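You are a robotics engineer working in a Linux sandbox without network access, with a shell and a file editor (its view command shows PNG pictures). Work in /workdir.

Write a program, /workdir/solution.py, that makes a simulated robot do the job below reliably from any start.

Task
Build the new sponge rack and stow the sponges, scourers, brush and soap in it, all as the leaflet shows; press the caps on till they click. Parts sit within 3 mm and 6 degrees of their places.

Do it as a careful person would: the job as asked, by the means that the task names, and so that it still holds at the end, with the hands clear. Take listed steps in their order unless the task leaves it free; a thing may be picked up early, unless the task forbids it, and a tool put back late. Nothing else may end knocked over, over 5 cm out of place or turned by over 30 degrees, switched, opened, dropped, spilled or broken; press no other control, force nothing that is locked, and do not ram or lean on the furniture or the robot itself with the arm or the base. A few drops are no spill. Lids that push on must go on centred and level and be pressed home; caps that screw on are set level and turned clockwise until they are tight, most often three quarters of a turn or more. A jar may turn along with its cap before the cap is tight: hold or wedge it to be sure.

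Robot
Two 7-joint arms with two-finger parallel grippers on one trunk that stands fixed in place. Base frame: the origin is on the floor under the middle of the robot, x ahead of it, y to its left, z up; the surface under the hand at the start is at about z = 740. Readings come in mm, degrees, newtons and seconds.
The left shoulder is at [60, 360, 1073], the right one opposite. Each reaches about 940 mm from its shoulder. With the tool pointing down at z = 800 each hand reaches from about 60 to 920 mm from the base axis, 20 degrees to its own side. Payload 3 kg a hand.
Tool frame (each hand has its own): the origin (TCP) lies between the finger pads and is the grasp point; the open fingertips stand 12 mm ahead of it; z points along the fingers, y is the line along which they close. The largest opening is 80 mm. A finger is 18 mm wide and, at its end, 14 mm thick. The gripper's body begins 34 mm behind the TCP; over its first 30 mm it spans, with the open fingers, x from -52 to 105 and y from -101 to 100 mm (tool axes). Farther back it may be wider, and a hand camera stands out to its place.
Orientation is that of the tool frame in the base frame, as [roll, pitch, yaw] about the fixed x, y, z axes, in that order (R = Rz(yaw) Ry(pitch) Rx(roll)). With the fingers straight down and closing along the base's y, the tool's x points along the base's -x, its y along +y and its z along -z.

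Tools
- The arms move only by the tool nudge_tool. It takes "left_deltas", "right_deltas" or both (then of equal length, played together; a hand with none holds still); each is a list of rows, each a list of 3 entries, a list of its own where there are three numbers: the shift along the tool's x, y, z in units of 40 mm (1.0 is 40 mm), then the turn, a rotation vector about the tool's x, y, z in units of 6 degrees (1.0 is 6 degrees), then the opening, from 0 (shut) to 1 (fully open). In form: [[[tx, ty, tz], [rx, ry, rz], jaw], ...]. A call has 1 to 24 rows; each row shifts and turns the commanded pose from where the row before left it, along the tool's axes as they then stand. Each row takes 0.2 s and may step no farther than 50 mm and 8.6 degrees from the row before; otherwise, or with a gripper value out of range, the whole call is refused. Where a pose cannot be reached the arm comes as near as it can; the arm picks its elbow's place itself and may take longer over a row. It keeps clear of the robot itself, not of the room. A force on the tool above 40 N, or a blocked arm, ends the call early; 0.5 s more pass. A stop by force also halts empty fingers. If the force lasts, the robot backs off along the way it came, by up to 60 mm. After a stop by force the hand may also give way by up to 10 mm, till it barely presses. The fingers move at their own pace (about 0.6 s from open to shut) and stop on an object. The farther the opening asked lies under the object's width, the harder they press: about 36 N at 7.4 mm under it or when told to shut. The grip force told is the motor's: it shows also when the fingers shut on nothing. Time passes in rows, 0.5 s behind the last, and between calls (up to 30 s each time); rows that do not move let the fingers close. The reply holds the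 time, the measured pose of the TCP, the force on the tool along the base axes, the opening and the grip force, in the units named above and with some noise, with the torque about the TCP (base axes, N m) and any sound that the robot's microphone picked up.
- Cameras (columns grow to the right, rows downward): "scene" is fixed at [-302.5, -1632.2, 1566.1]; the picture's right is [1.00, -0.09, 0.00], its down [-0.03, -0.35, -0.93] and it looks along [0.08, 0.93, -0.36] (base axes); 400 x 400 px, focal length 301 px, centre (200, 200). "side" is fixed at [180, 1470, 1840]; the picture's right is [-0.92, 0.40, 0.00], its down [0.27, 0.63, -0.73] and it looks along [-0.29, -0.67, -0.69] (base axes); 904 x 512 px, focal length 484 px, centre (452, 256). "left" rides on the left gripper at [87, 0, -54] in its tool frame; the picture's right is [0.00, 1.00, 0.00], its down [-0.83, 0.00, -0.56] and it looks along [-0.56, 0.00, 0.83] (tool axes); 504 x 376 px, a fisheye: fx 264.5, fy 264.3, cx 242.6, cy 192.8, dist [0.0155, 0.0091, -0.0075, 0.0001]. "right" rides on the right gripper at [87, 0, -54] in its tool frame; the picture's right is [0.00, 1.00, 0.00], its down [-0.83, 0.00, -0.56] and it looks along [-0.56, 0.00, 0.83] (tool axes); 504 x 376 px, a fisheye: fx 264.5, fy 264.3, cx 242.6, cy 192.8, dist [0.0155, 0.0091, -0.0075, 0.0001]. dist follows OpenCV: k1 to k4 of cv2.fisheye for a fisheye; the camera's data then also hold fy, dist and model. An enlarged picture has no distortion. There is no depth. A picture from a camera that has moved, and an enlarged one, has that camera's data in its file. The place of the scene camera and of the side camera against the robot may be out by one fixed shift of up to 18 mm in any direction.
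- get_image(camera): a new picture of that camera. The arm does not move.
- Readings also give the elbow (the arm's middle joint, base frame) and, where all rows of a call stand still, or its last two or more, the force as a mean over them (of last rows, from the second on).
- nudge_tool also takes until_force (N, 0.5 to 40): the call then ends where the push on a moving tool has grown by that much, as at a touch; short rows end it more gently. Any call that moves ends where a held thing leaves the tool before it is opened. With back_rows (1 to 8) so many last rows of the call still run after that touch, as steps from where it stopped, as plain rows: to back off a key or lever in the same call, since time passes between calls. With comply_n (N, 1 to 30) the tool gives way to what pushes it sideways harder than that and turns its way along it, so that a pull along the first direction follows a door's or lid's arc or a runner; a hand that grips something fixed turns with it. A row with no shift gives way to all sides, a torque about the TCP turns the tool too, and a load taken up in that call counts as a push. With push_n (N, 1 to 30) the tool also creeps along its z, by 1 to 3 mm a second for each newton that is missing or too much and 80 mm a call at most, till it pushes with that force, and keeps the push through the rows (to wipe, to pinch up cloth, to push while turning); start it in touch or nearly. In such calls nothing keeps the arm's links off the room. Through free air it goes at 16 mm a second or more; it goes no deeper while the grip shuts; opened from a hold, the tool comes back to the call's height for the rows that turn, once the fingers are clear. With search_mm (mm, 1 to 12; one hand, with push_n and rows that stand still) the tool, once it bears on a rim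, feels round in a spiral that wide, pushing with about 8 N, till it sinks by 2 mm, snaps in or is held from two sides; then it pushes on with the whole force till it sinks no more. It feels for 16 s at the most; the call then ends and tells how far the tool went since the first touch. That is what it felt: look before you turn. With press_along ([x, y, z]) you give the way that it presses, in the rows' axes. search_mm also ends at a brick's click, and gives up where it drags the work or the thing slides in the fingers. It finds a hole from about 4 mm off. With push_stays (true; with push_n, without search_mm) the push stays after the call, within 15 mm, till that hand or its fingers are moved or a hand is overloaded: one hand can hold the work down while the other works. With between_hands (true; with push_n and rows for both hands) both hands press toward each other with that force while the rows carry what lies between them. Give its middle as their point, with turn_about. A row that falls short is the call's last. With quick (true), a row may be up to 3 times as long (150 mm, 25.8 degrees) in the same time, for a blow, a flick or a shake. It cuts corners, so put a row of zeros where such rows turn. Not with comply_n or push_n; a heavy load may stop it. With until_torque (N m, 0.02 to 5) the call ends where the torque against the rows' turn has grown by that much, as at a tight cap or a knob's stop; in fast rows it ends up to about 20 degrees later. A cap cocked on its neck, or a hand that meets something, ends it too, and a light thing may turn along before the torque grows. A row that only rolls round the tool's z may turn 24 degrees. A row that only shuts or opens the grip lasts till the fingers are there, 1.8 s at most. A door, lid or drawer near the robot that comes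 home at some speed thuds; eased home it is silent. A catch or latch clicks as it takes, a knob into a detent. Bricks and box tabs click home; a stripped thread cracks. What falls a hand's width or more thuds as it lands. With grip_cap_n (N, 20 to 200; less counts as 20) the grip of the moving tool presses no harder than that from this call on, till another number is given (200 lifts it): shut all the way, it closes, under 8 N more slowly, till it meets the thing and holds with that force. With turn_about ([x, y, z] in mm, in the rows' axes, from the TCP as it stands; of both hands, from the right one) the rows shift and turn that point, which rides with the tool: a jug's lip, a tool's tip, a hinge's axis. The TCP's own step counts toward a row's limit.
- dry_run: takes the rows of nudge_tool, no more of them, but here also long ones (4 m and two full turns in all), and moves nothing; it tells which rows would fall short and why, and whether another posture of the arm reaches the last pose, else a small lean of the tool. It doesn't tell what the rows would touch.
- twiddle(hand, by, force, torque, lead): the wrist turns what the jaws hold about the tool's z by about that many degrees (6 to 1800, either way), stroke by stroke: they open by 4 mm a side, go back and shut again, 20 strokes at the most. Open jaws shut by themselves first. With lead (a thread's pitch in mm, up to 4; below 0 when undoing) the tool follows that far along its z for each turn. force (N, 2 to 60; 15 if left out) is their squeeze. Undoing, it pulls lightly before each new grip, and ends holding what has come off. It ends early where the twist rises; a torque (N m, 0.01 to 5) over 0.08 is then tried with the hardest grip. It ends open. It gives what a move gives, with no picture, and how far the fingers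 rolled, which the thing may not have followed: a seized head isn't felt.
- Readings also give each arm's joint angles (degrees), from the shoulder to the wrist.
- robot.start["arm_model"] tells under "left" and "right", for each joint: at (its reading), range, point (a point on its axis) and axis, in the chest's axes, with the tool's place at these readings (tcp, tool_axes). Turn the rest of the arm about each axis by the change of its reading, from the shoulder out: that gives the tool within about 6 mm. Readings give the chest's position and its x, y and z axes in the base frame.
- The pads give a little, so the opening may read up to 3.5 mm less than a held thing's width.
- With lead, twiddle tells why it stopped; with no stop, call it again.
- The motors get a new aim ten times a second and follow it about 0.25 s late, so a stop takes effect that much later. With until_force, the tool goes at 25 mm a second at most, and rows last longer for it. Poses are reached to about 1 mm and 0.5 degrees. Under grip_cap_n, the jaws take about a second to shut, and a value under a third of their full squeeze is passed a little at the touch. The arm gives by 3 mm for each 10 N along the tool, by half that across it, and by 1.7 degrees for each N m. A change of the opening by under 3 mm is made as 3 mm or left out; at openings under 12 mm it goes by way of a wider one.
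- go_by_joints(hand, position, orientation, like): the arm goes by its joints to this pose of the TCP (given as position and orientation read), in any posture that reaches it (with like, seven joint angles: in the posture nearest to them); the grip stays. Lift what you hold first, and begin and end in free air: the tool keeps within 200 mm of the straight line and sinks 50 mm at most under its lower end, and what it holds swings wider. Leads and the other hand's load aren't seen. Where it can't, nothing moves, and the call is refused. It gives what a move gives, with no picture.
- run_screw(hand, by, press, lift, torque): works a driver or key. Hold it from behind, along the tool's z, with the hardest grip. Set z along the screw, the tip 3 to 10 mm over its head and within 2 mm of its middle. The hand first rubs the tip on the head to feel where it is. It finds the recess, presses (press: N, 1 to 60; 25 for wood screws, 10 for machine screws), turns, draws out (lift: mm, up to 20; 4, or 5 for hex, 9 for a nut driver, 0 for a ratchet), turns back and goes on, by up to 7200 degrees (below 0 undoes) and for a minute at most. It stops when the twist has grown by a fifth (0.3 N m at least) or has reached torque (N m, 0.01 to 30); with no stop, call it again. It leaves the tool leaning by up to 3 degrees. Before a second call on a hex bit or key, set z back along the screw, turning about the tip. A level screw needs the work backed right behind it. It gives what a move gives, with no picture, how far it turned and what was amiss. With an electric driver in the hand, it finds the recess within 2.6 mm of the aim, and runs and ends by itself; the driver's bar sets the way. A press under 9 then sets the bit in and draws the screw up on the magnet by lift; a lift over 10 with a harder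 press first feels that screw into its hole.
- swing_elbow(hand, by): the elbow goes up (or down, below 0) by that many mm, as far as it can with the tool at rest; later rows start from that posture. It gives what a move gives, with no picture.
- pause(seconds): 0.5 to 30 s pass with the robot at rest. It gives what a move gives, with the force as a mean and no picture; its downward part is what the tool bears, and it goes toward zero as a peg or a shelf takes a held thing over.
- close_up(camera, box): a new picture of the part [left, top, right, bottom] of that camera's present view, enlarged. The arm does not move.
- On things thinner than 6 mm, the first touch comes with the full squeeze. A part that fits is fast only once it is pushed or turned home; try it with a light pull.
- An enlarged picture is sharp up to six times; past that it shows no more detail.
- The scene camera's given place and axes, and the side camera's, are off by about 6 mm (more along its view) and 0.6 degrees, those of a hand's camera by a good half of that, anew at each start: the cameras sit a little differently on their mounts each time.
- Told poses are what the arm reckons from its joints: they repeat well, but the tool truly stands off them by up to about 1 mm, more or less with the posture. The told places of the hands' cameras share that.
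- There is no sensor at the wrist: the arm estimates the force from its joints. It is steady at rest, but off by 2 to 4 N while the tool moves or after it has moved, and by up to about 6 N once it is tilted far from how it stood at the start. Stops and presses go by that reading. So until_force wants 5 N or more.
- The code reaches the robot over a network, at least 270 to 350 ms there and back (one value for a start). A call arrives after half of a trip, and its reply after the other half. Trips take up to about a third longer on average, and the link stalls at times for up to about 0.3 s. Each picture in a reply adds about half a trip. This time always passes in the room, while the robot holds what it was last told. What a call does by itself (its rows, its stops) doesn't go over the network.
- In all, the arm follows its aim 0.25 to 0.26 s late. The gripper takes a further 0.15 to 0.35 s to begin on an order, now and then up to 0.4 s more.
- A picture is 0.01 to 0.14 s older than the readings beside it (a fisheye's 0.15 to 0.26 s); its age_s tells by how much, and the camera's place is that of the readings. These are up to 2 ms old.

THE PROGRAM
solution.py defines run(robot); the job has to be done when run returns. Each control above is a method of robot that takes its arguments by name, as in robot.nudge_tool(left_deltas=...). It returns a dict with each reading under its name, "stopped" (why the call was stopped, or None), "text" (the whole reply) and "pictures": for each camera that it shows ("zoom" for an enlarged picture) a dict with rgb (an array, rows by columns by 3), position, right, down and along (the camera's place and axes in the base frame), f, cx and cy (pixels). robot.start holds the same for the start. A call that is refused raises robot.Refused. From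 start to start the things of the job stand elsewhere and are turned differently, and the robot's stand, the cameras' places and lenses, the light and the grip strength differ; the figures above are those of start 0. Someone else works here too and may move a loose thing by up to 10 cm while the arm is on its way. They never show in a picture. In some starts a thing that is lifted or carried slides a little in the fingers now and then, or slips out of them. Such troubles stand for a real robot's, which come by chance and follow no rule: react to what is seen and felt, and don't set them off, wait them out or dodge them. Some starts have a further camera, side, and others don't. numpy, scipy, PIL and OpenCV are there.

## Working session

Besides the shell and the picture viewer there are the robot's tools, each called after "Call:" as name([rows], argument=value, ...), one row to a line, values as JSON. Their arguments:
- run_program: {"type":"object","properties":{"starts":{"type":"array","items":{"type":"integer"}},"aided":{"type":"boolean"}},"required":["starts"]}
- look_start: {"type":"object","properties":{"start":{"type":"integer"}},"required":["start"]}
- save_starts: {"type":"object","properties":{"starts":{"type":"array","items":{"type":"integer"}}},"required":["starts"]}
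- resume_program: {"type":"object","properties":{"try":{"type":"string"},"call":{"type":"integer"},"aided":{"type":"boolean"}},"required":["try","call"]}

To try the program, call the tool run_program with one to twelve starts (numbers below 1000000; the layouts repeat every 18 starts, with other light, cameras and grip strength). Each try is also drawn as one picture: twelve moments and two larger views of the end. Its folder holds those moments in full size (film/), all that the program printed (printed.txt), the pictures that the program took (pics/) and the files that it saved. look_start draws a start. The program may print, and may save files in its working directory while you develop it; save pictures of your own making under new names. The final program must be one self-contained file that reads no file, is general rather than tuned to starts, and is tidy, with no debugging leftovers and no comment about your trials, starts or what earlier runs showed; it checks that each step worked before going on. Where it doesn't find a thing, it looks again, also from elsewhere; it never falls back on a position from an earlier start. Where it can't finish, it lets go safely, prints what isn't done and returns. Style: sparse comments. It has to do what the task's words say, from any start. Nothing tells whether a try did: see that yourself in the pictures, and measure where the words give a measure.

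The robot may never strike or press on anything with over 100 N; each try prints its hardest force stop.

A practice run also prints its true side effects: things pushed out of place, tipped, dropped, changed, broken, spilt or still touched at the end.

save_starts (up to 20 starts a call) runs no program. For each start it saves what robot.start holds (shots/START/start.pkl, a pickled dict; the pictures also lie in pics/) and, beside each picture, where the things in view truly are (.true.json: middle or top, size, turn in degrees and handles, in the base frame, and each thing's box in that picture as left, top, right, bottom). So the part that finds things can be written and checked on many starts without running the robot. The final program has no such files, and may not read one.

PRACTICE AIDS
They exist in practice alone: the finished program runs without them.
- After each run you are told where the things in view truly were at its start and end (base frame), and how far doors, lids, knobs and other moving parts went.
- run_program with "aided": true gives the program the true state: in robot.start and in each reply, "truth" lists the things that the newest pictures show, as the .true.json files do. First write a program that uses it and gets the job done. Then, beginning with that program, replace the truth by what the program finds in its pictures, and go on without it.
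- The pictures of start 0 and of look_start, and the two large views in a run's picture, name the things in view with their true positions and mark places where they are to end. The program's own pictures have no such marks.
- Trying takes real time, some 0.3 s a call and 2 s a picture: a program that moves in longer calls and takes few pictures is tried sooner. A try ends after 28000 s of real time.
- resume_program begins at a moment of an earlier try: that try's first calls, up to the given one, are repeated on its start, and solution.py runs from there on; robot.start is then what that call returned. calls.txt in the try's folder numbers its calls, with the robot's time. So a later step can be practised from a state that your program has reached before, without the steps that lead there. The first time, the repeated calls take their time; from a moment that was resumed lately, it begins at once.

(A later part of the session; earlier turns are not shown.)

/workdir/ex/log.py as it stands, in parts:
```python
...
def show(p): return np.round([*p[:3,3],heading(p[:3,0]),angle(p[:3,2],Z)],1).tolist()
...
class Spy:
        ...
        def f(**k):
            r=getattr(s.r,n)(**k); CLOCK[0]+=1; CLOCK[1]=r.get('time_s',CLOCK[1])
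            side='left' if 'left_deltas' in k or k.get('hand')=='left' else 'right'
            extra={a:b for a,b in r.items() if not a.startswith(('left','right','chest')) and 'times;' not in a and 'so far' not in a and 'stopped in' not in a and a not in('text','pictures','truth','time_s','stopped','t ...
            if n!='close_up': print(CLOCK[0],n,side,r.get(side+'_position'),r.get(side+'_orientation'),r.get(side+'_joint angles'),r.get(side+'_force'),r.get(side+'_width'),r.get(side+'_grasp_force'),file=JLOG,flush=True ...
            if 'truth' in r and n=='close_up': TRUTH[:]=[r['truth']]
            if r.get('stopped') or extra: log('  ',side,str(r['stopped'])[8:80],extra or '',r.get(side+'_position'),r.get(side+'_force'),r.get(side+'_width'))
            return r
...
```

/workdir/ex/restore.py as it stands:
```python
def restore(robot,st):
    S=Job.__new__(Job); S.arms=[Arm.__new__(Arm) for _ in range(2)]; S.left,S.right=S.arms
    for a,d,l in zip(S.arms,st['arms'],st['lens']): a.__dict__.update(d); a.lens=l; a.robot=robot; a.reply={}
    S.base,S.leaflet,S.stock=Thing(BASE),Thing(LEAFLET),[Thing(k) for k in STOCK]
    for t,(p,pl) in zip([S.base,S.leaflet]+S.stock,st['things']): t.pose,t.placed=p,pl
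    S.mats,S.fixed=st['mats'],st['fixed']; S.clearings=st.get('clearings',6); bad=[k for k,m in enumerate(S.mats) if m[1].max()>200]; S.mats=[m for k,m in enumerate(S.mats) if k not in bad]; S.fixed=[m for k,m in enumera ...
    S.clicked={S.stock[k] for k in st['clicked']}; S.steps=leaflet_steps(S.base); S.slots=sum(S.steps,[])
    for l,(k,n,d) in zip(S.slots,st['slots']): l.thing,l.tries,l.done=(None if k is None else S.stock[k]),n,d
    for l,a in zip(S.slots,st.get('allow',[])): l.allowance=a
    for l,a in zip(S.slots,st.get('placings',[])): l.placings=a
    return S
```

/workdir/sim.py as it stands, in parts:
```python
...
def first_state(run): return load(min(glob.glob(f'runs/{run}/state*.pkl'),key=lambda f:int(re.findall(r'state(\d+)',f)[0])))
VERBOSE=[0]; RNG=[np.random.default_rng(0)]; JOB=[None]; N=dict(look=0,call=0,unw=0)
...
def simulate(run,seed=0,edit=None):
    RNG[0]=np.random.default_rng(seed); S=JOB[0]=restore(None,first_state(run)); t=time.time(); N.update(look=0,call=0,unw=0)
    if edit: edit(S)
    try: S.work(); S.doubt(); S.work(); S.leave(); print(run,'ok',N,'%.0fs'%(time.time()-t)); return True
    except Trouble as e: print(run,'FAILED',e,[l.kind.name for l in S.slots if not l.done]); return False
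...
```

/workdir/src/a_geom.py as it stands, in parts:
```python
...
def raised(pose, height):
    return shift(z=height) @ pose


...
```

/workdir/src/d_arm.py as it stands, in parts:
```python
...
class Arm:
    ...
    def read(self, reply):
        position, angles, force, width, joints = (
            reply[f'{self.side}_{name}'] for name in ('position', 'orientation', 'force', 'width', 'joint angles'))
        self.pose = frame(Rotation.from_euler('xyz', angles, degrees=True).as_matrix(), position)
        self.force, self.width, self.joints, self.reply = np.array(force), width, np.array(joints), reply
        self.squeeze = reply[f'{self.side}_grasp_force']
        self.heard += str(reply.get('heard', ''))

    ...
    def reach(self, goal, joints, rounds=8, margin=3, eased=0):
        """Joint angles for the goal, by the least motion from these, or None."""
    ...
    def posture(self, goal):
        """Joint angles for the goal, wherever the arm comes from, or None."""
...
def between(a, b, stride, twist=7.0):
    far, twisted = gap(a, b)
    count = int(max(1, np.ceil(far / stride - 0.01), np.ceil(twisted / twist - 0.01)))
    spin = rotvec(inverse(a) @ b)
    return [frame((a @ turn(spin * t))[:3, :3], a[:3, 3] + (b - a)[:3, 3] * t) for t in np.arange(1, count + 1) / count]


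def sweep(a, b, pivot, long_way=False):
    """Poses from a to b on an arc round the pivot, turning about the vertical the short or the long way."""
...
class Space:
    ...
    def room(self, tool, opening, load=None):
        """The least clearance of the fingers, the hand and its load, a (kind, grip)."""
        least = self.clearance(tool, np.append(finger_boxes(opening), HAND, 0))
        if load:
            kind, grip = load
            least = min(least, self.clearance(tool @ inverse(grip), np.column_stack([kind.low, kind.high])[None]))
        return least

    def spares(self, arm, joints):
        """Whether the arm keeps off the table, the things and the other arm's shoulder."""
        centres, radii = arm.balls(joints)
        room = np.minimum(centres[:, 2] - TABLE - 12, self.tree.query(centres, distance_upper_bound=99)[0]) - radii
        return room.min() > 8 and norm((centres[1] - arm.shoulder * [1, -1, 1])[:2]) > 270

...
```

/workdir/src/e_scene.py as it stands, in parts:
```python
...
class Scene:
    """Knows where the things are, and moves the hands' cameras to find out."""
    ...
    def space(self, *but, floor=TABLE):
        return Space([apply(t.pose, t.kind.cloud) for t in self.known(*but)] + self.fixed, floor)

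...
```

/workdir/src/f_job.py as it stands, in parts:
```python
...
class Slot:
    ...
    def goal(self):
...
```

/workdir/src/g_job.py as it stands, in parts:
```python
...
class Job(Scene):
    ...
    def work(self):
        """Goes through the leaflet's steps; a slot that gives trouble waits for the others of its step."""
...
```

```bash
cd /workdir && cat src/f_job.py src/c_parts.py
```

```text
# ---------------------------------------------------------------- planning

LIFT, HOVER = 45.0, 35.0
LEEWAYS = 1.5, 1.5, 1.7, 2.0, 2.4, 3.0, 7.5     # how far off a thing may sit, by the times it has been set down


@dataclass(eq=False)
class Slot:
    """A place in the rack: by a point on the part that bears it, or between two such parts."""
    kind: Kind
    parents: list
    x: float
    height: float           # of its underside above the base's
    depth: float = 0.0      # how far it slides into or onto its parents
    thing: Thing = None
    tries: int = 0
    placings: int = 0
    done: bool = False
    allowance: np.ndarray = field(default_factory=lambda: np.eye(4))

    @property
    def goal(self):
        if not self.parents:
            return self.thing.pose
        first = self.parents[0]
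        points = [apply(p.thing.pose, (0, 0, 0 if p.kind.period else p.kind.high[2])) for p in self.parents]
        yaw = heading(first.goal[:3, 0])
        if len(points) > 1 or first.kind.period:
            yaw += wrap(heading(points[1] - points[0] if len(points) > 1 else first.thing.pose[:3, 0]) - yaw, 180)
        halfway = (first.goal + first.thing.pose)[:3, 3] / 2    # between where the parent belongs and where it is
        x, y, _ = np.mean(points, 0) if self.depth else halfway
        return flat(x, y, halfway[2] - first.height + self.height, yaw) @ shift(self.x)


def leaflet_steps(base):
    """The leaflet's steps in order; x runs to the right as seen from the rack's teal front."""
    base = Slot(BASE, [], 0, 0, thing=base)
    pan = Slot(PAN, [base], 0, 7)
    short = [Slot(SHORT_POST, [base], x, 7, 20) for x in (-PITCH, PITCH)]
    lower = Slot(SPONGE_BASKET, short, 0, 31, 32)
    sponges = [Slot(kind, [lower], x, height) for kind, x, height in
               ((YELLOW, -58, 34), (RED, 58, 34), (GREEN, -58, 62), (BLUE, 58, 58))]
    tall = [Slot(TALL_POST, [post], 0, 61, 18) for post in short]
    upper = Slot(BRUSH_BASKET, tall, 0, 129, 24)
    caps = [Slot(CAP, [post], 0, 159, 10) for post in tall]
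    rest = [Slot(kind, [upper], x, 132) for kind, x in ((SCOURER, 87), (SCOURER, 29), (BRUSH, -29), (SOAP, -87))]
    return [[pan], short, [lower], sponges[:2], sponges[2:], tall, [upper], caps, rest]


@dataclass
class Way:
    """Which hand takes a thing, how, and where it is put down."""
    arm: Arm
    grip: np.ndarray
    width: float
    opening: float              # of the fingers as they come
    parting: float = OPEN       # and as they go
    goal: np.ndarray = None
    depth: float = 0.0
    final: bool = False


def alike(kind, pose):
    """All poses in which the thing sits as it does in this one."""
    return [pose @ turn(Z, yaw) for yaw in range(0, 360, kind.period or 15)]


def miss(kind, pose, goal):
    """How a thing misses its goal: sideways, by its highest corner, and in degrees."""
    turned = min(gap(pose, same)[1] for same in alike(kind, goal)) if kind.period else angle(pose[:3, 2], goal[:3, 2])
    high = abs(apply(pose, kind.hull) - apply(goal, kind.hull))[:, 2].max()
    return (apply(pose, kind.middle) - apply(goal, kind.middle)) * [1, 1, 0], high, turned


def backed(tool, distance):
    """The tool drawn back as nearly upward as it can without its fingers moving sideways."""
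    return shift(*distance * unit(Z - tool[:3, 1] * tool[2, 1])) @ tool


def grips(kind, pose):
    """Ways to take the thing where it lies, as (cost, tool in its frame, width)."""
    lying = 35 < tilt(pose) < 145
    across = heading(np.cross(pose[2, :3], Z)) + 90 if 1 < tilt(pose) < 179 else 0
    backs = (0, 3, 5.5) if kind.rolls and lying else (0, 2.5, 4) if kind.soft else (0, 2.5, 5.5, 9) if kind is CAP else (0,)
    found = []
    for rank, (point, way, width) in enumerate(kind.holds):
        yaws = (way, way + 180) if way is not None else across + np.arange(0, 360, 180 if lying else 15)
        leans = range(-180, 180, 15) if kind.rolls else range(-45, 46, 15) if way is None else (0, -10, 10, -20, 20)
        for yaw, lean, back in itertools.product(yaws, leans, backs):
            found.append((4 * rank + 0.6 * abs(lean) + back + back ** 2 / 2, tool_down(point, yaw, lean) @ shift(z=-3 - back), width))
    if kind is CAP and lying:
        for yaw, flip, back in itertools.product(range(0, 360, 15), (90, -90), (6, 9.5, 13)):
            found.append((70 + 2 * back, flat(*kind.middle, across + yaw) @ turn(X, flip) @ shift(z=-back), kind.high[2]))
    for cost, grip, width in found:
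        tool = pose @ grip
        slant = angle(tool[:3, 2], -Z)
        if slant < 50 and abs(tool[2, 1]) < 0.5:
            yield cost + 0.4 * slant + 60 * abs(tool[2, 1]), grip, width


def remembered(method):
    """Keeps a method's answers for a pose and whatever else it is given."""
    def recall(self, pose, *rest):
        key = method, pose.round(1).tobytes(), *rest
        if key not in self.memory:
            self.memory[key] = method(self, pose, *rest)
        return self.memory[key]
    return recall


class Planner:
    """Finds a hand, a grip and a route for a thing; daring adds to all clearances."""

    def __init__(self, scene, thing, favourite, space=None, daring=0.0):
        self.scene, self.thing, self.kind = scene, thing, thing.kind
        self.favourite, self.daring = favourite, daring
        self.space = space or scene.space(thing)
        self.itself = Space([thing.kind.cloud], floor=-np.inf)
        self.memory = {}

    @remembered
    def room(self, tool, opening):
        """The clearance of the tool at a thing and on its way there; the hand's counts less than the fingers'."""
        least = self.space.FAR
        for pose in tool, backed(tool, 12), backed(tool, 30):
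            if least > -self.daring:
                least = min(least, self.space.clearance(pose, finger_boxes(opening)), self.space.clearance(pose, HAND) - 3)
        return least + self.daring

    @remembered
    def posture(self, tool, arm):
        joints = arm.posture(tool)
        return joints if joints is not None and self.space.spares(arm, joints) else None

    def passes(self, pose, grip, opening):
        """Whether fingers that far open come and go without catching on the thing itself."""
        return all(self.itself.clearance(inverse(pose) @ backed(pose @ grip, distance), finger_boxes(opening)) > 0.5
                   for distance in (0, 12, 24))

    @remembered
    def opening(self, grip, width, pose):
        """The best opening to come with, as (what its tightness costs, opening), or None."""
        pose = np.reshape(pose, (4, 4))
        if self.itself.clearance(grip, HAND) > 1:
            rooms = [(min(self.room(pose @ grip, width + spare), spare / 2), spare) for spare in (4, 8, 13, 20, 28)]
            for room, spare in sorted(rooms, key=lambda option: -round(min(option[0], 10), 1)):
                if room > 0.5 and self.passes(pose, grip, width + 0.75 * spare):
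                    return 5 * max(0, 6 - room), min(width + spare, OPEN)

    def picks(self, pose, limit=lambda: np.inf):
        """Ways to take the thing from that pose, with their costs, as long as these stay under the limit."""
        options = []
        for (cost, grip, width), arm in itertools.product(grips(self.kind, pose), self.scene.arms):
            tool = pose @ grip
            way = tool[:3, 3] - arm.shoulder
            cost += abs(wrap(heading(tool[:3, 1]) - 90 - heading(way))) / 10 + max(0, norm(way[:2]) - 650) / 10
            cost += sum(8 + 14 * (gap(tool, old)[1] < 20) for other, old in self.thing.attempts if other is arm)
            options.append((cost + 30 * (arm is not self.favourite), arm, grip, width))
        for cost, arm, grip, width in sorted(options, key=lambda option: option[0]):
            opening = cost < limit() and self.opening(grip, width, tuple(pose.flat))
            if opening and cost + opening[0] < limit() and self.posture(pose @ grip, arm) is not None:
                yield cost + opening[0], Way(arm, grip, width, opening[1])

    def can_pick(self):
        return any(self.picks(self.thing.pose))

    def way(self, goals, depth=0.0, pose=None):
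        """The best way to one of the goals, from where the thing is or from that pose."""
        pose = self.thing.pose if pose is None else pose
        least, best = np.inf, None
        for cost, way in self.picks(pose, lambda: least - 3):
            way.depth = depth
            for extra, goal, parting in sorted(self.endings(way, pose, goals), key=lambda ending: ending[0]):
                if cost + extra < least - 3 and self.carries(way, pose @ way.grip, goal @ way.grip):
                    least, best, way.goal, way.parting = cost + extra, way, goal, parting
        return best

    def endings(self, way, pose, goals):
        """The goals at which the fingers can let go, as (cost, goal, opening)."""
        parting = next((way.width + spare for spare in (6, 14, 30) if self.passes(goals[0], way.grip, way.width + 0.8 * spare)), None)
        for goal in goals if parting else ():
            room = self.room(goal @ way.grip, parting)
            if room > 0.3:
                yield gap(pose, goal)[1] / 10 + 6 * max(0, 4 - room), goal, parting

    def carries(self, way, start, end):
        arm, lifted, above = way.arm, raised(start, LIFT), raised(end, way.depth + HOVER)
        if self.posture(end, arm) is None:
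            return False
        joints = self.space.trace(arm, self.posture(start, arm), between(start, lifted, 30))
        route = joints is not None and self.space.route(arm, lifted, joints, above, way.width, (self.kind, way.grip))
        return bool(route) and self.space.trace(arm, route[1], between(above, end, 30)) is not None

    def spots(self, near, shun=()):
        """Roomy places on the mats, handy ones first."""
        reach = norm(self.kind.hull[:, :2]).max() + 4
        grids = [apply(pose, box(*(np.arange(-h, h, 10) for h in half - reach - 15), (0,)).reshape(-1, 3)) for pose, half in self.scene.mats]
        spots, points = np.vstack([np.zeros((0, 3)), *grids]), self.space.points
        room = cKDTree(points[points[:, 2] > MAT + 2, :2]).query(spots[:, :2])[0] - reach
        chosen = []
        for k in np.argsort(norm(spots - near) / 5 - np.minimum(room, 90)):
            if room[k] > 8 and all(norm(spots[k] - other) > 60 for other in chosen) and all(norm(spots[k] - other) > 160 for other in shun):
                chosen.append(spots[k])
        return chosen[:6]

    def rests(self, spots):
        """Ways to put the thing down at the spots, upright if possible; an upturned one is tipped to fall on its side."""
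        kind, poses = self.kind, []
        for degrees in (110, 120) if tilt(self.thing.pose) > 135 else (0, 90) if kind.rolls else (0,):
            yaws = range(0, 360 if degrees else kind.period or 1, 45)
            poses += [flat(*spot, yaw) @ kind.tipped(degrees) for spot in spots for yaw in yaws]
        return filter(None, (self.way(alike(kind, pose)) for pose in poses))

    def aside(self, *shun):
        """A way to a place on a mat that is away from these points."""
        return next(self.rests(self.spots(self.thing.centre, shun)), None)

    def detour(self, goals, depth):
        """A way to a place on a mat from where the thing can be taken better."""
        pose = self.thing.pose
        for way in self.rests(self.spots((pose + goals[0])[:3, 3] / 2)) if self.can_pick() else ():
            if tilt(pose) > 135 or self.way(goals, depth, way.goal):
                return way
# ---------------------------------------------------------------- the parts (origin: middle of the underside)

def ring(radius, z, n=48):
    t = np.linspace(0, 2 * np.pi, n + 1)
    return np.column_stack([radius * np.cos(t), radius * np.sin(t), np.full(n + 1, float(z))])


def lathe(*profile):
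    return np.vstack([ring(r, z) for r, z in profile])


def oblong(a, b, corner, z):
    """A closed line round a rectangle of half sides a and b."""
    arcs = ring(corner, z, 24)
    sides = ((1, 1), (-1, 1), (-1, -1), (1, -1))
    line = np.vstack([arcs[6 * k:6 * k + 7] + [i * (a - corner), j * (b - corner), 0] for k, (i, j) in enumerate(sides)])
    return np.vstack([line, line[:1]])


def box(xs, ys, zs):
    return np.array(list(itertools.product(xs, ys, zs)), float)


@dataclass(eq=False)
class Kind:
    name: str
    shape: Shape
    period: int = 180           # degrees of turn after which it looks the same; 0 if it is round
    holds: tuple = ()           # (point between the pads, the hand's heading or None for any, width)
    soft: bool = False          # it gives in the grip
    rolls: bool = False         # it may lie on its side
    falls: bool = False         # after a fall it may lie on its side
    ball: bool = False          # its outline does not tell how it is turned
    airy: bool = False          # one can see through it
    good: float = 0.3           # the share of its edges that agree where it truly is
    rough: float = 0.5          # how well its outline is known
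    sketch: Shape = None        # as much of its shape as it takes to search for it

    def __post_init__(self):
        self.low, self.high = self.shape.points.min(0), self.shape.points.max(0)
        self.middle = np.array([0, 0, self.high[2] / 2])
        self.size = norm(self.shape.points - self.middle).max()
        self.cloud = self.shape.cloud(max(4, self.size / 35))
        self.sketch = self.sketch or self.shape
        self.hull = self.shape.points[ConvexHull(self.shape.points).vertices]

    def turn_for(self, distance):
        """The turn, in degrees, that moves its outline about that far."""
        return 0 if self.ball else min(np.degrees(distance / self.size), 20)

    def lies(self, level, fallen=False):
        """The ways it can rest at that level, upright or on its side."""
        step = min(np.degrees(8 / self.size), 30)
        if not fallen:
            return [flat(0, 0, level, yaw) for yaw in np.arange(0, self.period or 1, 30 if self.rolls else step)]
        return [flat(0, 0, level, yaw) @ self.tipped(90) for yaw in np.arange(0, 180 if self.period == 180 else 360, step)]

    def tipped(self, degrees):
        pose = turn(X, degrees) @ shift(*-self.middle)
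        return raised(pose, -apply(pose, self.hull)[:, 2].min())

    def doubts(self, pose):
        """Turns about its middle that a rough look may have missed."""
        axis = pose[:3, 2]
        if self is SOAP:
            return [turn(axis, degrees) for degrees in range(20, 360, 20)]
        if self is CAP:
            return [swing(axis, way) for way in box(*[(-1, 0, 1)] * 3) if way.any()]
        if self.rolls:
            return [turn(way, degrees) for way in (X, Y) for degrees in (-20, 20)]
        return []


def base_shape():
    def rib(x, y, a, b):
        return np.vstack([oblong(a, b, 0.8, 7), oblong(a, b, 0.8, 12.2), oblong(a - 0.7, b - 0.7, 0.3, 13)]) + [x, y, 0]

    shape = Shape().rim(oblong(150, 55, 0.3, 7), Z).body(box((-40, 40), (-55, -49.5), (7, 13.7)), 'teal')
    shape.body(rib(114, 0, 1.7, 30), 'dark').body(rib(-114, 0, 1.7, 30), 'dark')
    for i in (1, -1):
        shape.body(rib(i * 80, 45.8, 20, 1.7), 'dark').body(rib(i * 80, -45.8, 20, 1.7), 'dark')
        shape.body(lathe((12.5, 7), (12.5, 27)) + i * PITCH * X, None)
        for radius, z in (12.5, 27), (10.3, 27), (8.5, 25.2):
            shape.rim(ring(radius, z) + i * PITCH * X, Z)
    return shape


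def leaflet_shape(height, rows):
    lean = shift(z=6.5) @ turn(X, 60)
    shape = Shape().rim(apply(lean, [(-210, height, 0), (-210, 0, 0), (210, 0, 0), (210, height, 0)]))
    for x in np.linspace(-201, 201, 5):
        shape.wire(*apply(lean, [(x, 3, 0), (x, 3 + 88.3 * rows, 0)]), 0.6, 'dark')
    for y in 3 + 88.3 * np.arange(rows + 1):
        shape.wire(*apply(lean, [(-201, y, 0), (201, y, 0)]), 0.6, 'dark')
    board = apply(lean, box((-211, 211), (0, 300), (-6, 0)))
    return shape.add('wire', board, None).add('wire', box((-211, 211), (0, 190), (0, 4)), None)


def pan_shape():
    shape = Shape().rim(oblong(110.4, 42.2, 8.6, 16), Z).rim(oblong(108.4, 40.2, 6.6, 16), Z)
    return shape.rim(oblong(109.5, 41.3, 8, 8), cue=None).rim(oblong(108.5, 40.2, 7, 0), cue=None)


def post_shape(shoulder, top):
    shape = Shape().body(lathe((7.3, 0), (8, 0.7), (8, shoulder - 0.5), (7.5, shoulder)))
    return shape.body(lathe((5, shoulder), (5, top - 1.5), (3.5, top))).rim(ring(3.5, top), Z)


def basket(name, dividers):
    shape = Shape()
    for i in (1, -1):
        shape.body(lathe((9.5, 16), (9.5, 30)) + i * PITCH * X).rim(ring(5.5, 30) + i * PITCH * X, Z)
    for z, i in itertools.product((28.5, 16.5, 1.6), (1, -1)):
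        shape.wire((-112, i * 46.1, z), (112, i * 46.1, z), 1.35).wire((i * 116, -42, z), (i * 116, 42, z), 1.35)
    for x, z in itertools.product(dividers, (16.5, 28.5)):
        shape.wire((x, -43, z), (x, 43, z), 1.2)
    sketch = Shape().body(box((-116, 116), (-46, 46), (2, 28)), 'mesh')
    return Kind(f'{name} basket', shape, 180, [((0, 0, 22.5), 90, 2.4)], airy=True, good=0.4, sketch=sketch)


def sponge(colour, height):
    layers = (41.6, 24.8, 0), (43.6, 26.8, 2), (43.6, 26.8, height - 8), (42.8, 25.9, height)
    shape = Shape().body(np.vstack([oblong(a, b, 5, z) for a, b, z in layers]), colour)
    holds = [((x, 0, height - 6), 0, 53) for x in (0, -10, 10, -20, 20)]
    return Kind(f'{colour} sponge', shape, 180, holds, soft=True, falls=True, good=0.55, rough=0.9)


def cap_shape():
    body = lathe((10.1, 0), (10.6, 0.5), (10.6, 16.8), (9.9, 18.8), (8.1, 19.7))
    return Shape().body(body, 'teal').rim(ring(5, 0), -Z).add('wire', body)


def soap_shape():
    shape = Shape().body(lathe((19, 0), (21.1, 2), (21.1, 62), (19, 67), (12.7, 74.7)))
    shape.body(lathe((10.7, 74.7), (10.7, 84.1)), 'teal').body(lathe((8.5, 94.5), (8.5, 99.8), (6.5, 102.8)), 'teal')
    return shape.body(Shape().wire((0, -5, 98.4), (0, -19.5, 97.4), 2.7).points, 'teal')


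def brush_shape():
    shape = Shape().body(lathe((21, 22.3), (21, 28.2), (18, 31)), 'wood')
    shape.body(lathe((11.5, 31), (13, 52), (9, 56)), 'wood').rim(ring(9, 56), Z)
    return shape.body(lathe((20, 0), (18, 22)), None)


def scourer_shape():
    t = np.radians(np.arange(-90, 91, 15))
    return Shape().body(lathe(*zip(7 + 16.8 * np.cos(t), 15.8 + 18.4 * np.sin(t))), 'grain')


PITCH = 134.0
BASE = Kind('base', base_shape(), 360, sketch=base_shape().only(slice(4)))
LEAFLET = Kind('leaflet', leaflet_shape(298, 3), 360, rough=1.5, sketch=leaflet_shape(95, 1).only(slice(-2)))
PAN = Kind('drip pan', pan_shape(), 180,
           [((x, y, z), 0, 2) for z in (14, 17) for x in (0, -22, 22, -44, 44) for y in (41, -41)],
           good=0.5, sketch=Shape().rim(oblong(110.4, 42.2, 8.6, 16), cue='light'))
SHORT_POST = Kind('short post', post_shape(40, 72), 0, [((0, 0, 39), None, 16)], rolls=True, good=0.5)
TALL_POST = Kind('tall post', post_shape(84, 108), 0, [((0, 0, 76), None, 16)], rolls=True, good=0.5)
POSTS = SHORT_POST, TALL_POST
SPONGE_BASKET, BRUSH_BASKET = basket('sponge', [0]), basket('brush', [0, -58, 58])
YELLOW, GREEN, RED, BLUE = sponge('yellow', 28), sponge('green', 28), sponge('red', 24), sponge('blue', 22)
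CAP = Kind('cap', cap_shape(), 0, [((0, 0, 11), None, 21)], rolls=True, good=0.5, rough=0.35,
           sketch=cap_shape().only(slice(2)))
SOAP = Kind('soap', soap_shape(), 360, [((0, 0, 85), None, 21), ((0, 0, 50), None, 42)], rolls=True, good=0.45,
            sketch=soap_shape().only(slice(1, None)))
BRUSH = Kind('brush', brush_shape(), 0, [((0, 0, 48.5), None, 25)], rolls=True, good=0.45)
SCOURER = Kind('scourer', scourer_shape(), 0, [((0, 0, 20), None, 44)], soft=True, ball=True, good=0.5, rough=1.5)
STOCK = [SPONGE_BASKET, BRUSH_BASKET, YELLOW, GREEN, RED, BLUE, BRUSH, SOAP, CAP, CAP, SCOURER, SCOURER,
         PAN, TALL_POST, TALL_POST, SHORT_POST, SHORT_POST]
```

```bash
cd /workdir && cat sim.py ex/log.py ex/e5.py lg.sh build.py; ls; ls runs 2>/dev/null | tail -30
```

```text
"""Kinematic dry run of the job from a saved first state: python sim.py RUN [seed]"""
exec(open('dev.py').read()); exec(open('ex/restore.py').read())
import re,types
def first_state(run): return load(min(glob.glob(f'runs/{run}/state*.pkl'),key=lambda f:int(re.findall(r'state(\d+)',f)[0])))
VERBOSE=[0]; RNG=[np.random.default_rng(0)]; JOB=[None]; N=dict(look=0,call=0,unw=0)
def send(s,poses,**o):
    s.reply={'stopped':None}
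    N['call']+=(len(poses)+23)//24
    for p in poses:
        j=s.reach(p,s.joints)
        if j is None: j=s.reach(p,s.joints,30)
        if j is None: print('   (ik fails)',show(p))
        else: s.joints=j
        s.aim=p; s.pose=p.copy()
    return True
Arm.send=send
def grip(s,opening,force=200):
    if s.squeeze>5 and opening<s.width: return
    s.jaw=opening; s.width=opening; s.squeeze=0; w=getattr(s,'want',None)
    if w and opening<w: s.width=w-.3; s.squeeze=30
    s.want=None
    for a in JOB[0].arms: a.want=None
Arm.grip=grip
def rejoin(s,g): s.joints=s.posture(g); s.aim=g; s.pose=g.copy(); N['unw']+=1
Arm.rejoin=rejoin
def look(s,*a,**k): N['look']+=1; return types.SimpleNamespace(eye=(s.pose@CAMERA)[:3,3])
Arm.look=look
def refine(s,thing,views,*a,**k):
    if not hasattr(thing,'true'): thing.true=thing.pose
    return shift(*RNG[0].normal(0,[.4,.4,.6]))@thing.true@turn(Z,RNG[0].normal(0,.15)),1
Scene.refine=refine
def fit(shape,pose,*a,**k):
    for arm in JOB[0].arms: arm.want=getattr(JOB[0],'width',None)
    return pose,1
Job.check_grip=lambda s:None
def glance(s,*p):
    near=[t for t in s.loose() if min(norm((t.centre-q)[:2]) for q in p)<200+t.kind.size]
    if near: s.overview(*near[0].centre[:2],sharp=False)
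Scene.glance=glance
_pick=Job.pick
def pick(s,thing,way,views):
    s.width=way.width; _pick(s,thing,way,views); T=thing.pose@way.grip; P=way.goal@way.grip
    line='%s %s %s slant %.0f->%.0f open +%d room %.1f/%.1f'%(thing.kind.name,way.arm.side,'' if way.final else 'DETOUR',angle(T[:3,2],-Z),angle(P[:3,2],-Z),way.opening-way.width,s.space(thing).room(T,way.opening),s.space(thing).room(P,way.parting))+' part +%d grip %s'%(way.parting-way.width,way.grip[:3,3].round().tolist())
    if VERBOSE[0] or not way.final: print('  ',line)
Job.pick=pick
_rel=Job.release
def release(s,arm,*a):
    if s.hold:
        g=s.hold.way.goal; k=s.hold.thing.kind
        if tilt(g)>100: g=flat(*apply(g,k.middle)[:2],MAT,heading(g[:3,2])+90)@k.tipped(90)
        s.hold.thing.true=s.hold.thing.pose=g
    _rel(s,arm,*a)
Job.release=release
_feel=Arm.feel
def feel(s,goal,force=7,stride=3):
    if force>=18: s.heard+='snap'
    return _feel(s,goal,force,stride)
Arm.feel=feel
def simulate(run,seed=0,edit=None):
    RNG[0]=np.random.default_rng(seed); S=JOB[0]=restore(None,first_state(run)); t=time.time(); N.update(look=0,call=0,unw=0)
    if edit: edit(S)
    try: S.work(); S.doubt(); S.work(); S.leave(); print(run,'ok',N,'%.0fs'%(time.time()-t)); return True
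    except Trouble as e: print(run,'FAILED',e,[l.kind.name for l in S.slots if not l.done]); return False
if __name__=='__main__':
    VERBOSE[0]='-v' in sys.argv
    for pat in sys.argv[1:]:
        for r in sorted(glob.glob('runs/'+pat)):
            if glob.glob(r+'/state*'): simulate(r[5:])
import pickle, time, traceback
from PIL import Image
LOG=open('log.txt','w'); JLOG=open('joints.txt','w'); TRUTH=[None]; SHOTS=[]; CLOCK=[0,0]
def log(*a): print(f'[{CLOCK[0]} {CLOCK[1]:.0f}s]',*a,file=LOG,flush=True)
def show(p): return np.round([*p[:3,3],heading(p[:3,0]),angle(p[:3,2],Z)],1).tolist()
def pack(v):
    d=dict(v.__dict__); d['cues']={}; d['rgb']=cv2.imencode('.png',v.rgb)[1]; d['free']=cv2.imencode('.png',v.free)[1]; return d
def draw(view,items,label='',spacing=4):
    im=np.clip(255*(view.rgb/230.)**0.8,0,255).astype(np.uint8)
    for shape,pose in items:
        P=apply(pose,shape.points)
        for a,b,s,cue,n in shape.edges(view,pose,spacing):
            for u in view.project(P[a]+(P[b]-P[a])*s[:,None]): im[int(np.clip(round(u[1]),0,im.shape[0]-1)),int(np.clip(round(u[0]),0,im.shape[1]-1))]=(255,0,60)
    cv2.putText(im,label,(3,14),0,.5,(255,255,0)); return im
def snap(views,kind,pose,label,guess=None):
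    n=len(SHOTS); SHOTS.append(label)
    Image.fromarray(np.hstack([draw(v,[(kind.shape,pose)],f'{n} {label}') for v in views])).save(f'f{n:03d}.jpg',quality=88)
    pickle.dump((kind.name,pose,guess,[pack(v) for v in views]),open(f'f{n:03d}.pkl','wb'))
    if TRUTH[0]: pickle.dump(TRUTH[0],open(f't{n:03d}.pkl','wb'))
    return n
def wrap_method(cls,name,after=None,before=None):
    old=getattr(cls,name)
    def new(*a,**k):
        if before: before(*a,**k)
        t=time.process_time()
        try: r=old(*a,**k)
        except Exception as e:
            if not isinstance(e,Trouble) and not getattr(e,'told',0): log('FAILED',traceback.format_exc())
            if not getattr(e,'told',0): log('TROUBLE in',name,e); e.told=1
            raise
        if after: after(r,time.process_time()-t,*a,**k)
        return r
    setattr(cls,name,new)
class Spy:
    def __init__(s,robot): s.r=robot; s.start=robot.start; s.Refused=robot.Refused
    def __getattr__(s,n):
        def f(**k):
            r=getattr(s.r,n)(**k); CLOCK[0]+=1; CLOCK[1]=r.get('time_s',CLOCK[1])
            side='left' if 'left_deltas' in k or k.get('hand')=='left' else 'right'
            extra={a:b for a,b in r.items() if not a.startswith(('left','right','chest')) and 'times;' not in a and 'so far' not in a and 'stopped in' not in a and a not in('text','pictures','truth','time_s','stopped','taken')}
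            if n!='close_up': print(CLOCK[0],n,side,r.get(side+'_position'),r.get(side+'_orientation'),r.get(side+'_joint angles'),r.get(side+'_force'),r.get(side+'_width'),r.get(side+'_grasp_force'),file=JLOG,flush=True)
            if 'truth' in r and n=='close_up': TRUTH[:]=[r['truth']]
            if r.get('stopped') or extra: log('  ',side,str(r['stopped'])[8:80],extra or '',r.get(side+'_position'),r.get(side+'_force'),r.get(side+'_width'))
            return r
        return f
DEPTH=[0]
def inner(*a,**k): DEPTH[0]+=1
def _refine(r,t,s,thing,views,*a,**k):
    DEPTH[0]-=1
    log(' refine',thing.kind.name,show(r[0]),'%.2f'%r[1],np.round(apply(r[0],thing.kind.middle)-thing.centre,1).tolist(),'f%d'%snap(views,thing.kind,r[0],thing.kind.name,thing.pose))
wrap_method(Scene,'refine',_refine,inner)
def _cand(r,t,s,thing,*a,**k):
    DEPTH[0]-=1; log(' cand',thing.kind.name,[show(p) for p in r[:3]],'%.0fs'%t)
wrap_method(Scene,'candidates',_cand,inner)
_fit=fit; FITS=[]
def fit(shape,pose,views,*a,**k):
    r=_fit(shape,pose,views,*a,**k); FITS.append((shape,views if len(views)<2 else None,r)); del FITS[:-60]
    if not DEPTH[0]:
        kind=[k for k in STOCK+[BASE,LEAFLET] if k.shape is shape]
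        if not kind: log(' fit other %.2f'%r[1]); return r
        kind=kind[0]
        log(' fit',kind.name,'%.2f'%r[1],np.round(apply(r[0],kind.middle)-apply(pose,kind.middle),1).tolist(),rotvec(r[0]@inverse(pose)).round(1).tolist(),'f%d'%snap(views,kind,r[0],kind.name+' fit',pose))
    return r
_cg=Job.check_grip
def check_grip(s):
    h=s.hold; before=h.way.arm.pose@inverse(h.way.grip); DEPTH[0]+=1; FITS.clear(); kind=h.thing.kind
    try: _cg(s)
    finally:
        DEPTH[0]-=1
        if FITS:
            p=max((r for _,_,r in FITS),key=lambda r:r[1])[0]; sh=[r[1] for _,_,r in FITS if r[0] is h.thing.pose] or [FITS[0][2][1]]; p=FITS[0][2][0] if h.thing.pose is not None and gap(h.thing.pose,before)[0]<1e-6 else h.thing.pose; k=copy.copy(kind); k.shape=FITS[0][0]
            if TRUTH[0]:
                T=TRUTH[0]['things'] if isinstance(TRUTH[0],dict) else TRUTH[0]
                t=min(T,key=lambda t:norm(np.array(t['centre'])-h.thing.centre)); a=h.way.arm
                log('  TRUE',t['name'],'in tool',apply(inverse(a.pose),t['centre']).round(1).tolist(),'est',apply(inverse(a.pose),h.thing.centre).round(1).tolist(),t.get('yaw'),t.get('tilt'))
            log(' grip' if gap(h.thing.pose,before)[0]<1e-6 else ' grip SLID',kind.name,np.round(sh,2),'best %.2f'%max(r[1] for _,_,r in FITS),np.round(apply(p,kind.middle)-apply(before,kind.middle),1).tolist(),rotvec(p@inverse(before)).round(1).tolist(),'f%d'%snap(FITS[0][1],k,p,kind.name+' grip',before))
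Job.check_grip=check_grip
def _plan(r,t,s,*a):
    thing,w=r
    if not w: return log('NO plan %.0fs'%t)
    T=thing.pose@w.grip; P=w.goal@w.grip
    log('plan',thing.kind.name,w.arm.side,'' if w.final else 'DETOUR','slant %.0f->%.0f'%(angle(T[:3,2],-Z),angle(P[:3,2],-Z)),'yaw %.0f->%.0f'%(heading(T[:3,1])-90,heading(P[:3,1])-90),'grip',w.grip[:3,3].round().tolist(),'open',w.opening,w.parting,'goal',show(w.goal),'%.1fs'%t)
wrap_method(Job,'plan',_plan)
wrap_method(Job,'pick',lambda r,t,s,thing,w,*a:log('picked width',w.arm.width,w.arm.squeeze))
wrap_method(Job,'release',None,lambda s,arm,*a:log('release',arm.force,'width',arm.width,'thing',show(s.hold.thing.pose) if s.hold else ''))
wrap_method(Job,'make_room',lambda r,t,s:log('make_room',r)); wrap_method(Job,'recover'); wrap_method(Job,'finish'); wrap_method(Job,'leave'); wrap_method(Scene,'measure'); wrap_method(Scene,'rearrange',lambda r,t,s,a,g:log('rearranged',a.side,a.joints.round().tolist()),lambda s,a,g:log('rearrange',a.side,a.joints.round().tolist()))
wrap_method(Job,'press',lambda r,t,s,cap:log('PRESSED',cap in s.clicked))
def state(s):
    return dict(things=[(t.pose,t.placed) for t in [s.base,s.leaflet]+s.stock],mats=s.mats,fixed=s.fixed,clicked=[s.stock.index(t) for t in s.clicked],
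      allow=[l.allowance for l in s.slots],slots=[(s.stock.index(l.thing) if l.thing else None,l.tries,l.done) for l in s.slots],active=s.active.side,placings=[l.placings for l in s.slots],clearings=s.clearings,
      arms=[{k:v for k,v in a.__dict__.items() if k not in('robot','reply','lens')} for a in s.arms],lens=[{k:v for k,v in a.lens.items() if k!='rgb'} for a in s.arms],clock=CLOCK[0])
def _adv(s,slot):
    log('== advance',slot.kind.name,slot.tries); pickle.dump(state(s),open('state%d.pkl'%CLOCK[0],'wb'))
wrap_method(Job,'advance',None,_adv)
wrap_method(Scene,'search',None,lambda s,t:log('SEARCH',t.kind.name))
def _sits(r,t,s,slot,*a):
    if not a: return
    o,h,a=miss(slot.kind,slot.thing.pose,slot.goal); log('SITS' if r else 'MISS',slot.kind.name,o[:2].round(1).tolist(),round(h,1),round(a,1))
wrap_method(Job,'sits',_sits)
wrap_method(Scene,'calibrate',lambda r,t,s,arm,*a:log('cal',arm.side,r[0].round(1).tolist(),'%.2f'%r[1]))
SURVEYS=[]
def _survey(r,t,s,*a):
    pickle.dump(dict(views=[pack(v) for v in r]),open('survey%s.pkl'%(len(SURVEYS) or ''),'wb')); SURVEYS.append(0)
wrap_method(Scene,'survey',_survey)
def _stock(r,t,s):
    d=pickle.load(open('survey.pkl','rb')); d.update(things=[(t.kind.name,t.pose) for t in s.known()],mats=s.mats); pickle.dump(d,open('survey.pkl','wb'))
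    log('STOCK',[(t.kind.name,show(t.pose)) for t in s.known()],'mats',[(show(p),h.round().tolist()) for p,h in s.mats],'cpu %.0f'%time.process_time())
wrap_method(Scene,'take_stock',_stock)
_run=run
def run(robot): _run(Spy(robot)); log('END cpu %.0f'%time.process_time(),'MB',__import__('resource').getrusage(0).ru_maxrss//1024)
#!/bin/bash
# lg.sh RUN [pattern]
f=$(ls -d /workdir/runs/$1 | tail -1)/log.txt
sed -E 's/^\[([0-9]*) [0-9]*s\] */\1 /; s/np\.float64//g; s/, /,/g; s/\.0([],])/\1/g' $f | grep -E "${2:-.}" | cut -c1-${3:-170}
import glob,sys
src=''.join(open(f).read() for f in sorted(glob.glob('/workdir/src/[a-y]_*.py')))
src+=''.join(open(f).read() for f in (sys.argv[1:] or ['/workdir/src/z_run.py']))
open('/workdir/solution.py','w').write(src); compile(src,'s','exec')
M0L.npy
base_x.py
build.py
dev.py
err.py
ex
lg.sh
mem.log
mont.py
p.py
p2.py
pics
rect.py
res.py
runs
sh.py
shares.py
shots
sim.py
sits.py
solution.py
src
src_old
start0
sub.py
t1.py
t10.py
t11.py
t12.py
t13.py
t14.py
t15.py
t16.py
t17.py
t18.py
t2.py
t3.py
t4.py
t5.py
t6.py
t7.py
t8.py
t9.py
tr.py
v
014_start0
015_start0
016_start0
016_start1
017_start0
017_start2
017_start3
017_start4
019_start11
019_start12
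019_start16
019_start4
019_start5
019_start6
020_start6
021_start10
021_start13
021_start14
021_start7
021_start8
021_start9
```

```bash
cd /workdir && cat > t20.py <<'EOF'
exec(open('sim.py').read().split("if __name__")[0])
import traceback
_tr=Scene.travel
def travel(s,arm,goal,space=None,load=None):
    a0,j0=arm.aim.copy(),arm.joints.copy()
    try: return _tr(s,arm,goal,space,load)
    except Trouble as e:
        sp=space or s.space(floor=TALLEST)
        print('TRAVEL FAIL',arm.side,[f.name for f in traceback.extract_stack()[-4:-1]],'from',show(a0),j0.round(),'to',show(goal),'room',sp.room(a0,arm.width),sp.room(goal,arm.width),'posture',arm.posture(goal), 'spares',arm.posture(goal) is not None and sp.spares(arm,arm.posture(goal)))
        raise
Scene.travel=travel
VERBOSE[0]=1
simulate(sys.argv[1])
EOF
(python t20.py 021_start13 > /tmp/a.txt 2>&1 &); python t20.py 021_start14 > /tmp/b.txt 2>&1; sleep 20; cat /tmp/a.txt /tmp/b.txt | cut -c1-330
```

```text
   drip pan left  slant 0->0 open +13 room 2.9/3.7 part +6 grip [-22.0, 41.0, 17.0]
TRAVEL FAIL left ['advance', 'place', 'carry'] from [390.2, 89.0, 809.9, 88.1, 180.0] [  3.  16.  31. 149. -27.  19. -33.] to [671.0, 135.8, 797.9, -88.9, 180.0] room 22.801307647031713 14.198261516288056 posture [ 18.76356148  39.94625463   1.47259958 103.13339185  -1.56835732  36.9470993  112.        ] spares True
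no clear way for the left arm; trying again
   drip pan left  slant 0->0 open +4 room 4.6/4.7 part +6 grip [-22.0, 41.0, 20.0]
   short post left  slant 0->0 open +13 room 9.7/10.0 part +6 grip [-0.0, 0.0, 42.0]
   short post left  slant 0->0 open +20 room 11.4/10.0 part +6 grip [-0.0, -0.0, 42.0]
   sponge basket left  slant 0->0 open +20 room 14.7/25.0 part +6 grip [0.0, 0.0, 26.0]
   yellow sponge right  slant 0->0 open +20 room 13.1/1.7 part +6 grip [0.0, -0.0, 25.0]
   red sponge right  slant 0->0 open +20 room 8.4/0.4 part +6 grip [-0.0, 0.0, 21.0]
   green sponge right  slant 0->0 open +20 room 13.1/12.7 part +6 grip [-0.0, 0.0, 25.0]
   blue sponge right  slant 0->0 open +13 room 6.1/4.6 part +6 grip [0.0, 0.0, 19.0]
   tall post left  slant 0->0 open +20 room 25.0/25.0 part +6 grip [-0.0, 0.0, 79.0]
   tall post left  slant 0->0 open +20 room 25.0/25.0 part +6 grip [0.0, -0.0, 79.0]
   brush basket left  slant 5->0 open +20 room 12.5/25.0 part +6 grip [-0.0, -0.0, 26.0]
   cap right  slant 30->60 open +4 room 0.2/2.6 part +6 grip [-0.0, 5.0, 14.0]
TRAVEL FAIL right ['pick', 'pick', 'descend'] from [439.5, -382.3, 1100.0, 90.0, 180.0] [ -7. -31.   4. 145.   2.  66.  85.] to [405.7, -382.7, 882.1, -153.8, 150.0] room 25.0 13.167102343819806 posture None spares False
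no clear way for the right arm; trying again
   cap right DETOUR slant 30->40 open +8 room 3.9/5.3 part +6 grip [0.0, 6.0, 1.0]
   cap right  slant 1->90 open +8 room 4.6/3.8 part +6 grip [0.0, 6.0, 11.0]
   scourer right  slant 0->0 open +20 room 11.5/4.9 part +6 grip [-0.0, -0.0, 26.0]
   scourer right  slant 0->0 open +20 room 12.2/4.3 part +6 grip [-0.0, -0.0, 26.0]
   brush right  slant 3->15 open +20 room 25.0/9.3 part +6 grip [1.0, 0.0, 51.0]
   soap right  slant 15->15 open +20 room 25.0/25.0 part +6 grip [-0.0, -1.0, 88.0]
021_start13 ok {'look': 188, 'call': 430, 'unw': 10} 96s
   drip pan left  slant 10->10 open +13 room 6.8/3.5 part +6 grip [-1.0, 41.0, 17.0]
TRAVEL FAIL left ['advance', 'place', 'carry'] from [313.7, 200.3, 810.1, 88.8, 170.0] [-36.   2.  65. 168. -34.  19. -29.] to [620.0, 151.2, 797.2, -88.5, 170.0] room 25.0 15.5630811678232 posture [ 11.36213814  32.93168749   8.15340282 118.32396081  11.42960048  26.08732927  99.39651401] spares True
no clear way for the left arm; trying again
   drip pan left  slant 0->0 open +4 room 4.5/4.8 part +6 grip [-0.0, 41.0, 17.0]
   short post left  slant 0->0 open +20 room 11.1/10.0 part +6 grip [-0.0, 0.0, 42.0]
   short post left  slant 0->0 open +20 room 9.6/10.0 part +6 grip [0.0, -0.0, 42.0]
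   sponge basket left  slant 0->0 open +20 room 12.8/25.0 part +6 grip [0.0, 0.0, 26.0]
   yellow sponge left  slant 0->0 open +20 room 9.0/1.7 part +6 grip [0.0, -0.0, 25.0]
   red sponge right  slant 10->0 open +20 room 7.5/0.4 part +6 grip [0.0, 0.0, 21.0]
   green sponge left  slant 0->0 open +20 room 12.9/12.7 part +6 grip [-0.0, 0.0, 25.0]
   blue sponge left  slant 0->0 open +8 room 6.1/4.6 part +6 grip [0.0, -0.0, 19.0]
   tall post left  slant 0->0 open +20 room 25.0/25.0 part +6 grip [0.0, -0.0, 79.0]
   tall post right  slant 0->0 open +20 room 25.0/25.0 part +6 grip [0.0, 0.0, 79.0]
   brush basket left  slant 0->0 open +20 room 11.0/25.0 part +6 grip [-0.0, -0.0, 26.0]
   cap right  slant 15->15 open +8 room 1.4/4.1 part +6 grip [-1.0, -1.0, 16.0]
   cap right  slant 0->90 open +13 room 2.8/4.0 part +6 grip [2.0, 6.0, 11.0]
   scourer right  slant 0->0 open +13 room 7.7/2.8 part +6 grip [-0.0, -0.0, 23.0]
   scourer right  slant 0->0 open +8 room 4.7/4.2 part +6 grip [-0.0, -0.0, 26.0]
   brush right  slant 11->30 open +20 room 25.0/7.7 part +6 grip [1.0, -0.0, 51.0]
   soap right  slant 0->0 open +20 room 25.0/25.0 part +6 grip [-0.0, -0.0, 88.0]
021_start14 ok {'look': 176, 'call': 410, 'unw': 7} 79s
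```

```bash
cd /workdir && cat > t21.py <<'EOF'
exec(open('sim.py').read().split("if __name__")[0])
S=JOB[0]=restore(None,first_state('021_start14'))
arm=S.left; print(arm.limits.tolist(), arm.zero)
_tr=Scene.travel
def travel(s,arm,goal,space=None,load=None):
    a0,j0=arm.aim.copy(),arm.joints.copy()
    try:
        r=_tr(s,arm,goal,space,load); print('travel',show(goal),arm.joints.round(),arm.posture(goal).round()); return r
    except Trouble as e:
        print('usual',arm.posture(a0).round(),'actual',j0.round())
        for j1 in j0,arm.posture(a0):
          for lw in 0,1:
            for h in 0,35,70,110:
                a,b=(raised(p,max(min(a0[2,3],goal[2,3])+h-p[2,3],0)) for p in (a0,goal))
                poses=between(a0,a,30)+sweep(a,b,arm.shoulder,lw)+between(b,goal,30); j=j1
                for k,p in enumerate(poses):
                    n=arm.reach(p,j)
                    if n is None or not space.spares(arm,n): print(lw,h,'fail',k,len(poses),n is None,j.round()); break
                    j=n
                else: print(lw,h,'ok',min(space.room(p,arm.width,load) for p in poses))
        raise SystemExit
Scene.travel=travel
S.work()
EOF
python t21.py 2>&1 | cut -c1-200
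```

```text
[[-164.0, 164.0], [-99.0, 99.0], [-164.0, 164.0], [6.0, 174.0], [-164.0, 164.0], [-33.0, 179.0], [-209.0, 119.0]] [  8.47  -8.49   6.04 136.1    1.1   52.44  13.73]
Traceback (most recent call last):
  File "/workdir/t21.py", line 23, in <module>
    S.work()
    ~~~~~~^^
  File "/workdir/src/g_job.py", line 344, in work
    self.advance(slot)
    ~~~~~~~~~~~~^^^^^^
  File "/workdir/src/g_job.py", line 294, in advance
    self.pick(thing, way, views)
    ~~~~~~~~~^^^^^^^^^^^^^^^^^^^
  File "<string>", line 42, in pick
  File "/workdir/src/g_job.py", line 89, in pick
    self.descend(arm, backed(thing.pose @ way.grip, above), way.opening)
    ~~~~~~~~~~~~^^^^^^^^^^^^^^^^^^^^^^^^^^^^^^^^^^^^^^^^^^^^^^^^^^^^^^^^
  File "/workdir/src/g_job.py", line 78, in descend
    self.travel(arm, high)
    ~~~~~~~~~~~^^^^^^^^^^^
  File "/workdir/t21.py", line 8, in travel
    r=_tr(s,arm,goal,space,load); print('travel',show(goal),arm.joints.round(),arm.posture(goal).round()); return r
                                                                               ^^^^^^^^^^^^^^^^^^^^^^^
AttributeError: 'NoneType' object has no attribute 'round'
```

```bash
cd /workdir && sed -i 's/arm.posture(goal).round())/R(arm.posture(goal)))/; s/arm.posture(a0).round()/R(arm.posture(a0))/; 2i R=lambda j:None if j is None else j.round()' t21.py && python t21.py 2>&1 | cut -c1-200
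```

```text
[[-164.0, 164.0], [-99.0, 99.0], [-164.0, 164.0], [6.0, 174.0], [-164.0, 164.0], [-33.0, 179.0], [-209.0, 119.0]] [  8.47  -8.49   6.04 136.1    1.1   52.44  13.73]
travel [314.4, 200.4, 878.8, 89.1, 170.0] [ -2. -22.  45. 170.  14.  33. -63.] None
usual None actual [-36.   2.  65. 168. -34.  19. -29.]
0 0 fail 27 29 True [ -41.   59.   60.  117.  -64.   43. -206.]
0 35 fail 26 30 True [ -44.   54.   64.  121.  -62.   43. -198.]
0 70 fail 26 32 True [ -39.   36.   57.  127.  -42.   33. -202.]
0 110 fail 25 35 True [ -12.   11.   34.  137.   -3.   25. -206.]
1 0 ok -8.661179760922053
1 35 ok -5.193722242033079
1 70 ok 11.13882023907803
1 110 fail 33 35 True [-13.  30.  32. 120. -11.  32. 116.]
Traceback (most recent call last):
  File "/workdir/t21.py", line 9, in travel
    r=_tr(s,arm,goal,space,load); print('travel',show(goal),arm.joints.round(),R(arm.posture(goal))); return r
  File "/workdir/src/e_scene.py", line 50, in travel
    raise Trouble(f'no clear way for the {arm.side} arm')
Trouble: no clear way for the left arm

During handling of the above exception, another exception occurred:

Traceback (most recent call last):
  File "/workdir/t21.py", line 24, in <module>
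    S.work()
    ~~~~~~^^
  File "/workdir/src/g_job.py", line 344, in work
    self.advance(slot)
    ~~~~~~~~~~~~^^^^^^
  File "/workdir/src/g_job.py", line 297, in advance
    self.place(thing, way)
    ~~~~~~~~~~^^^^^^^^^^^^
  File "/workdir/src/g_job.py", line 163, in place
    self.carry(arm, raised(way.goal @ way.grip, depth + HOVER), space, (kind, way.grip))
    ~~~~~~~~~~^^^^^^^^^^^^^^^^^^^^^^^^^^^^^^^^^^^^^^^^^^^^^^^^^^^^^^^^^^^^^^^^^^^^^^^^^^
  File "/workdir/src/g_job.py", line 157, in carry
    self.travel(arm, goal, space, load)
    ~~~~~~~~~~~^^^^^^^^^^^^^^^^^^^^^^^^
  File "/workdir/t21.py", line 18, in travel
    n=arm.reach(p,j)
  File "/workdir/src/d_arm.py", line 71, in reach
    low, high = np.minimum(low, joints), np.maximum(high, joints)
                ~~~~~~~~~~^^^^^^^^^^^^^
TypeError: '<=' not supported between instances of 'float' and 'NoneType'
```

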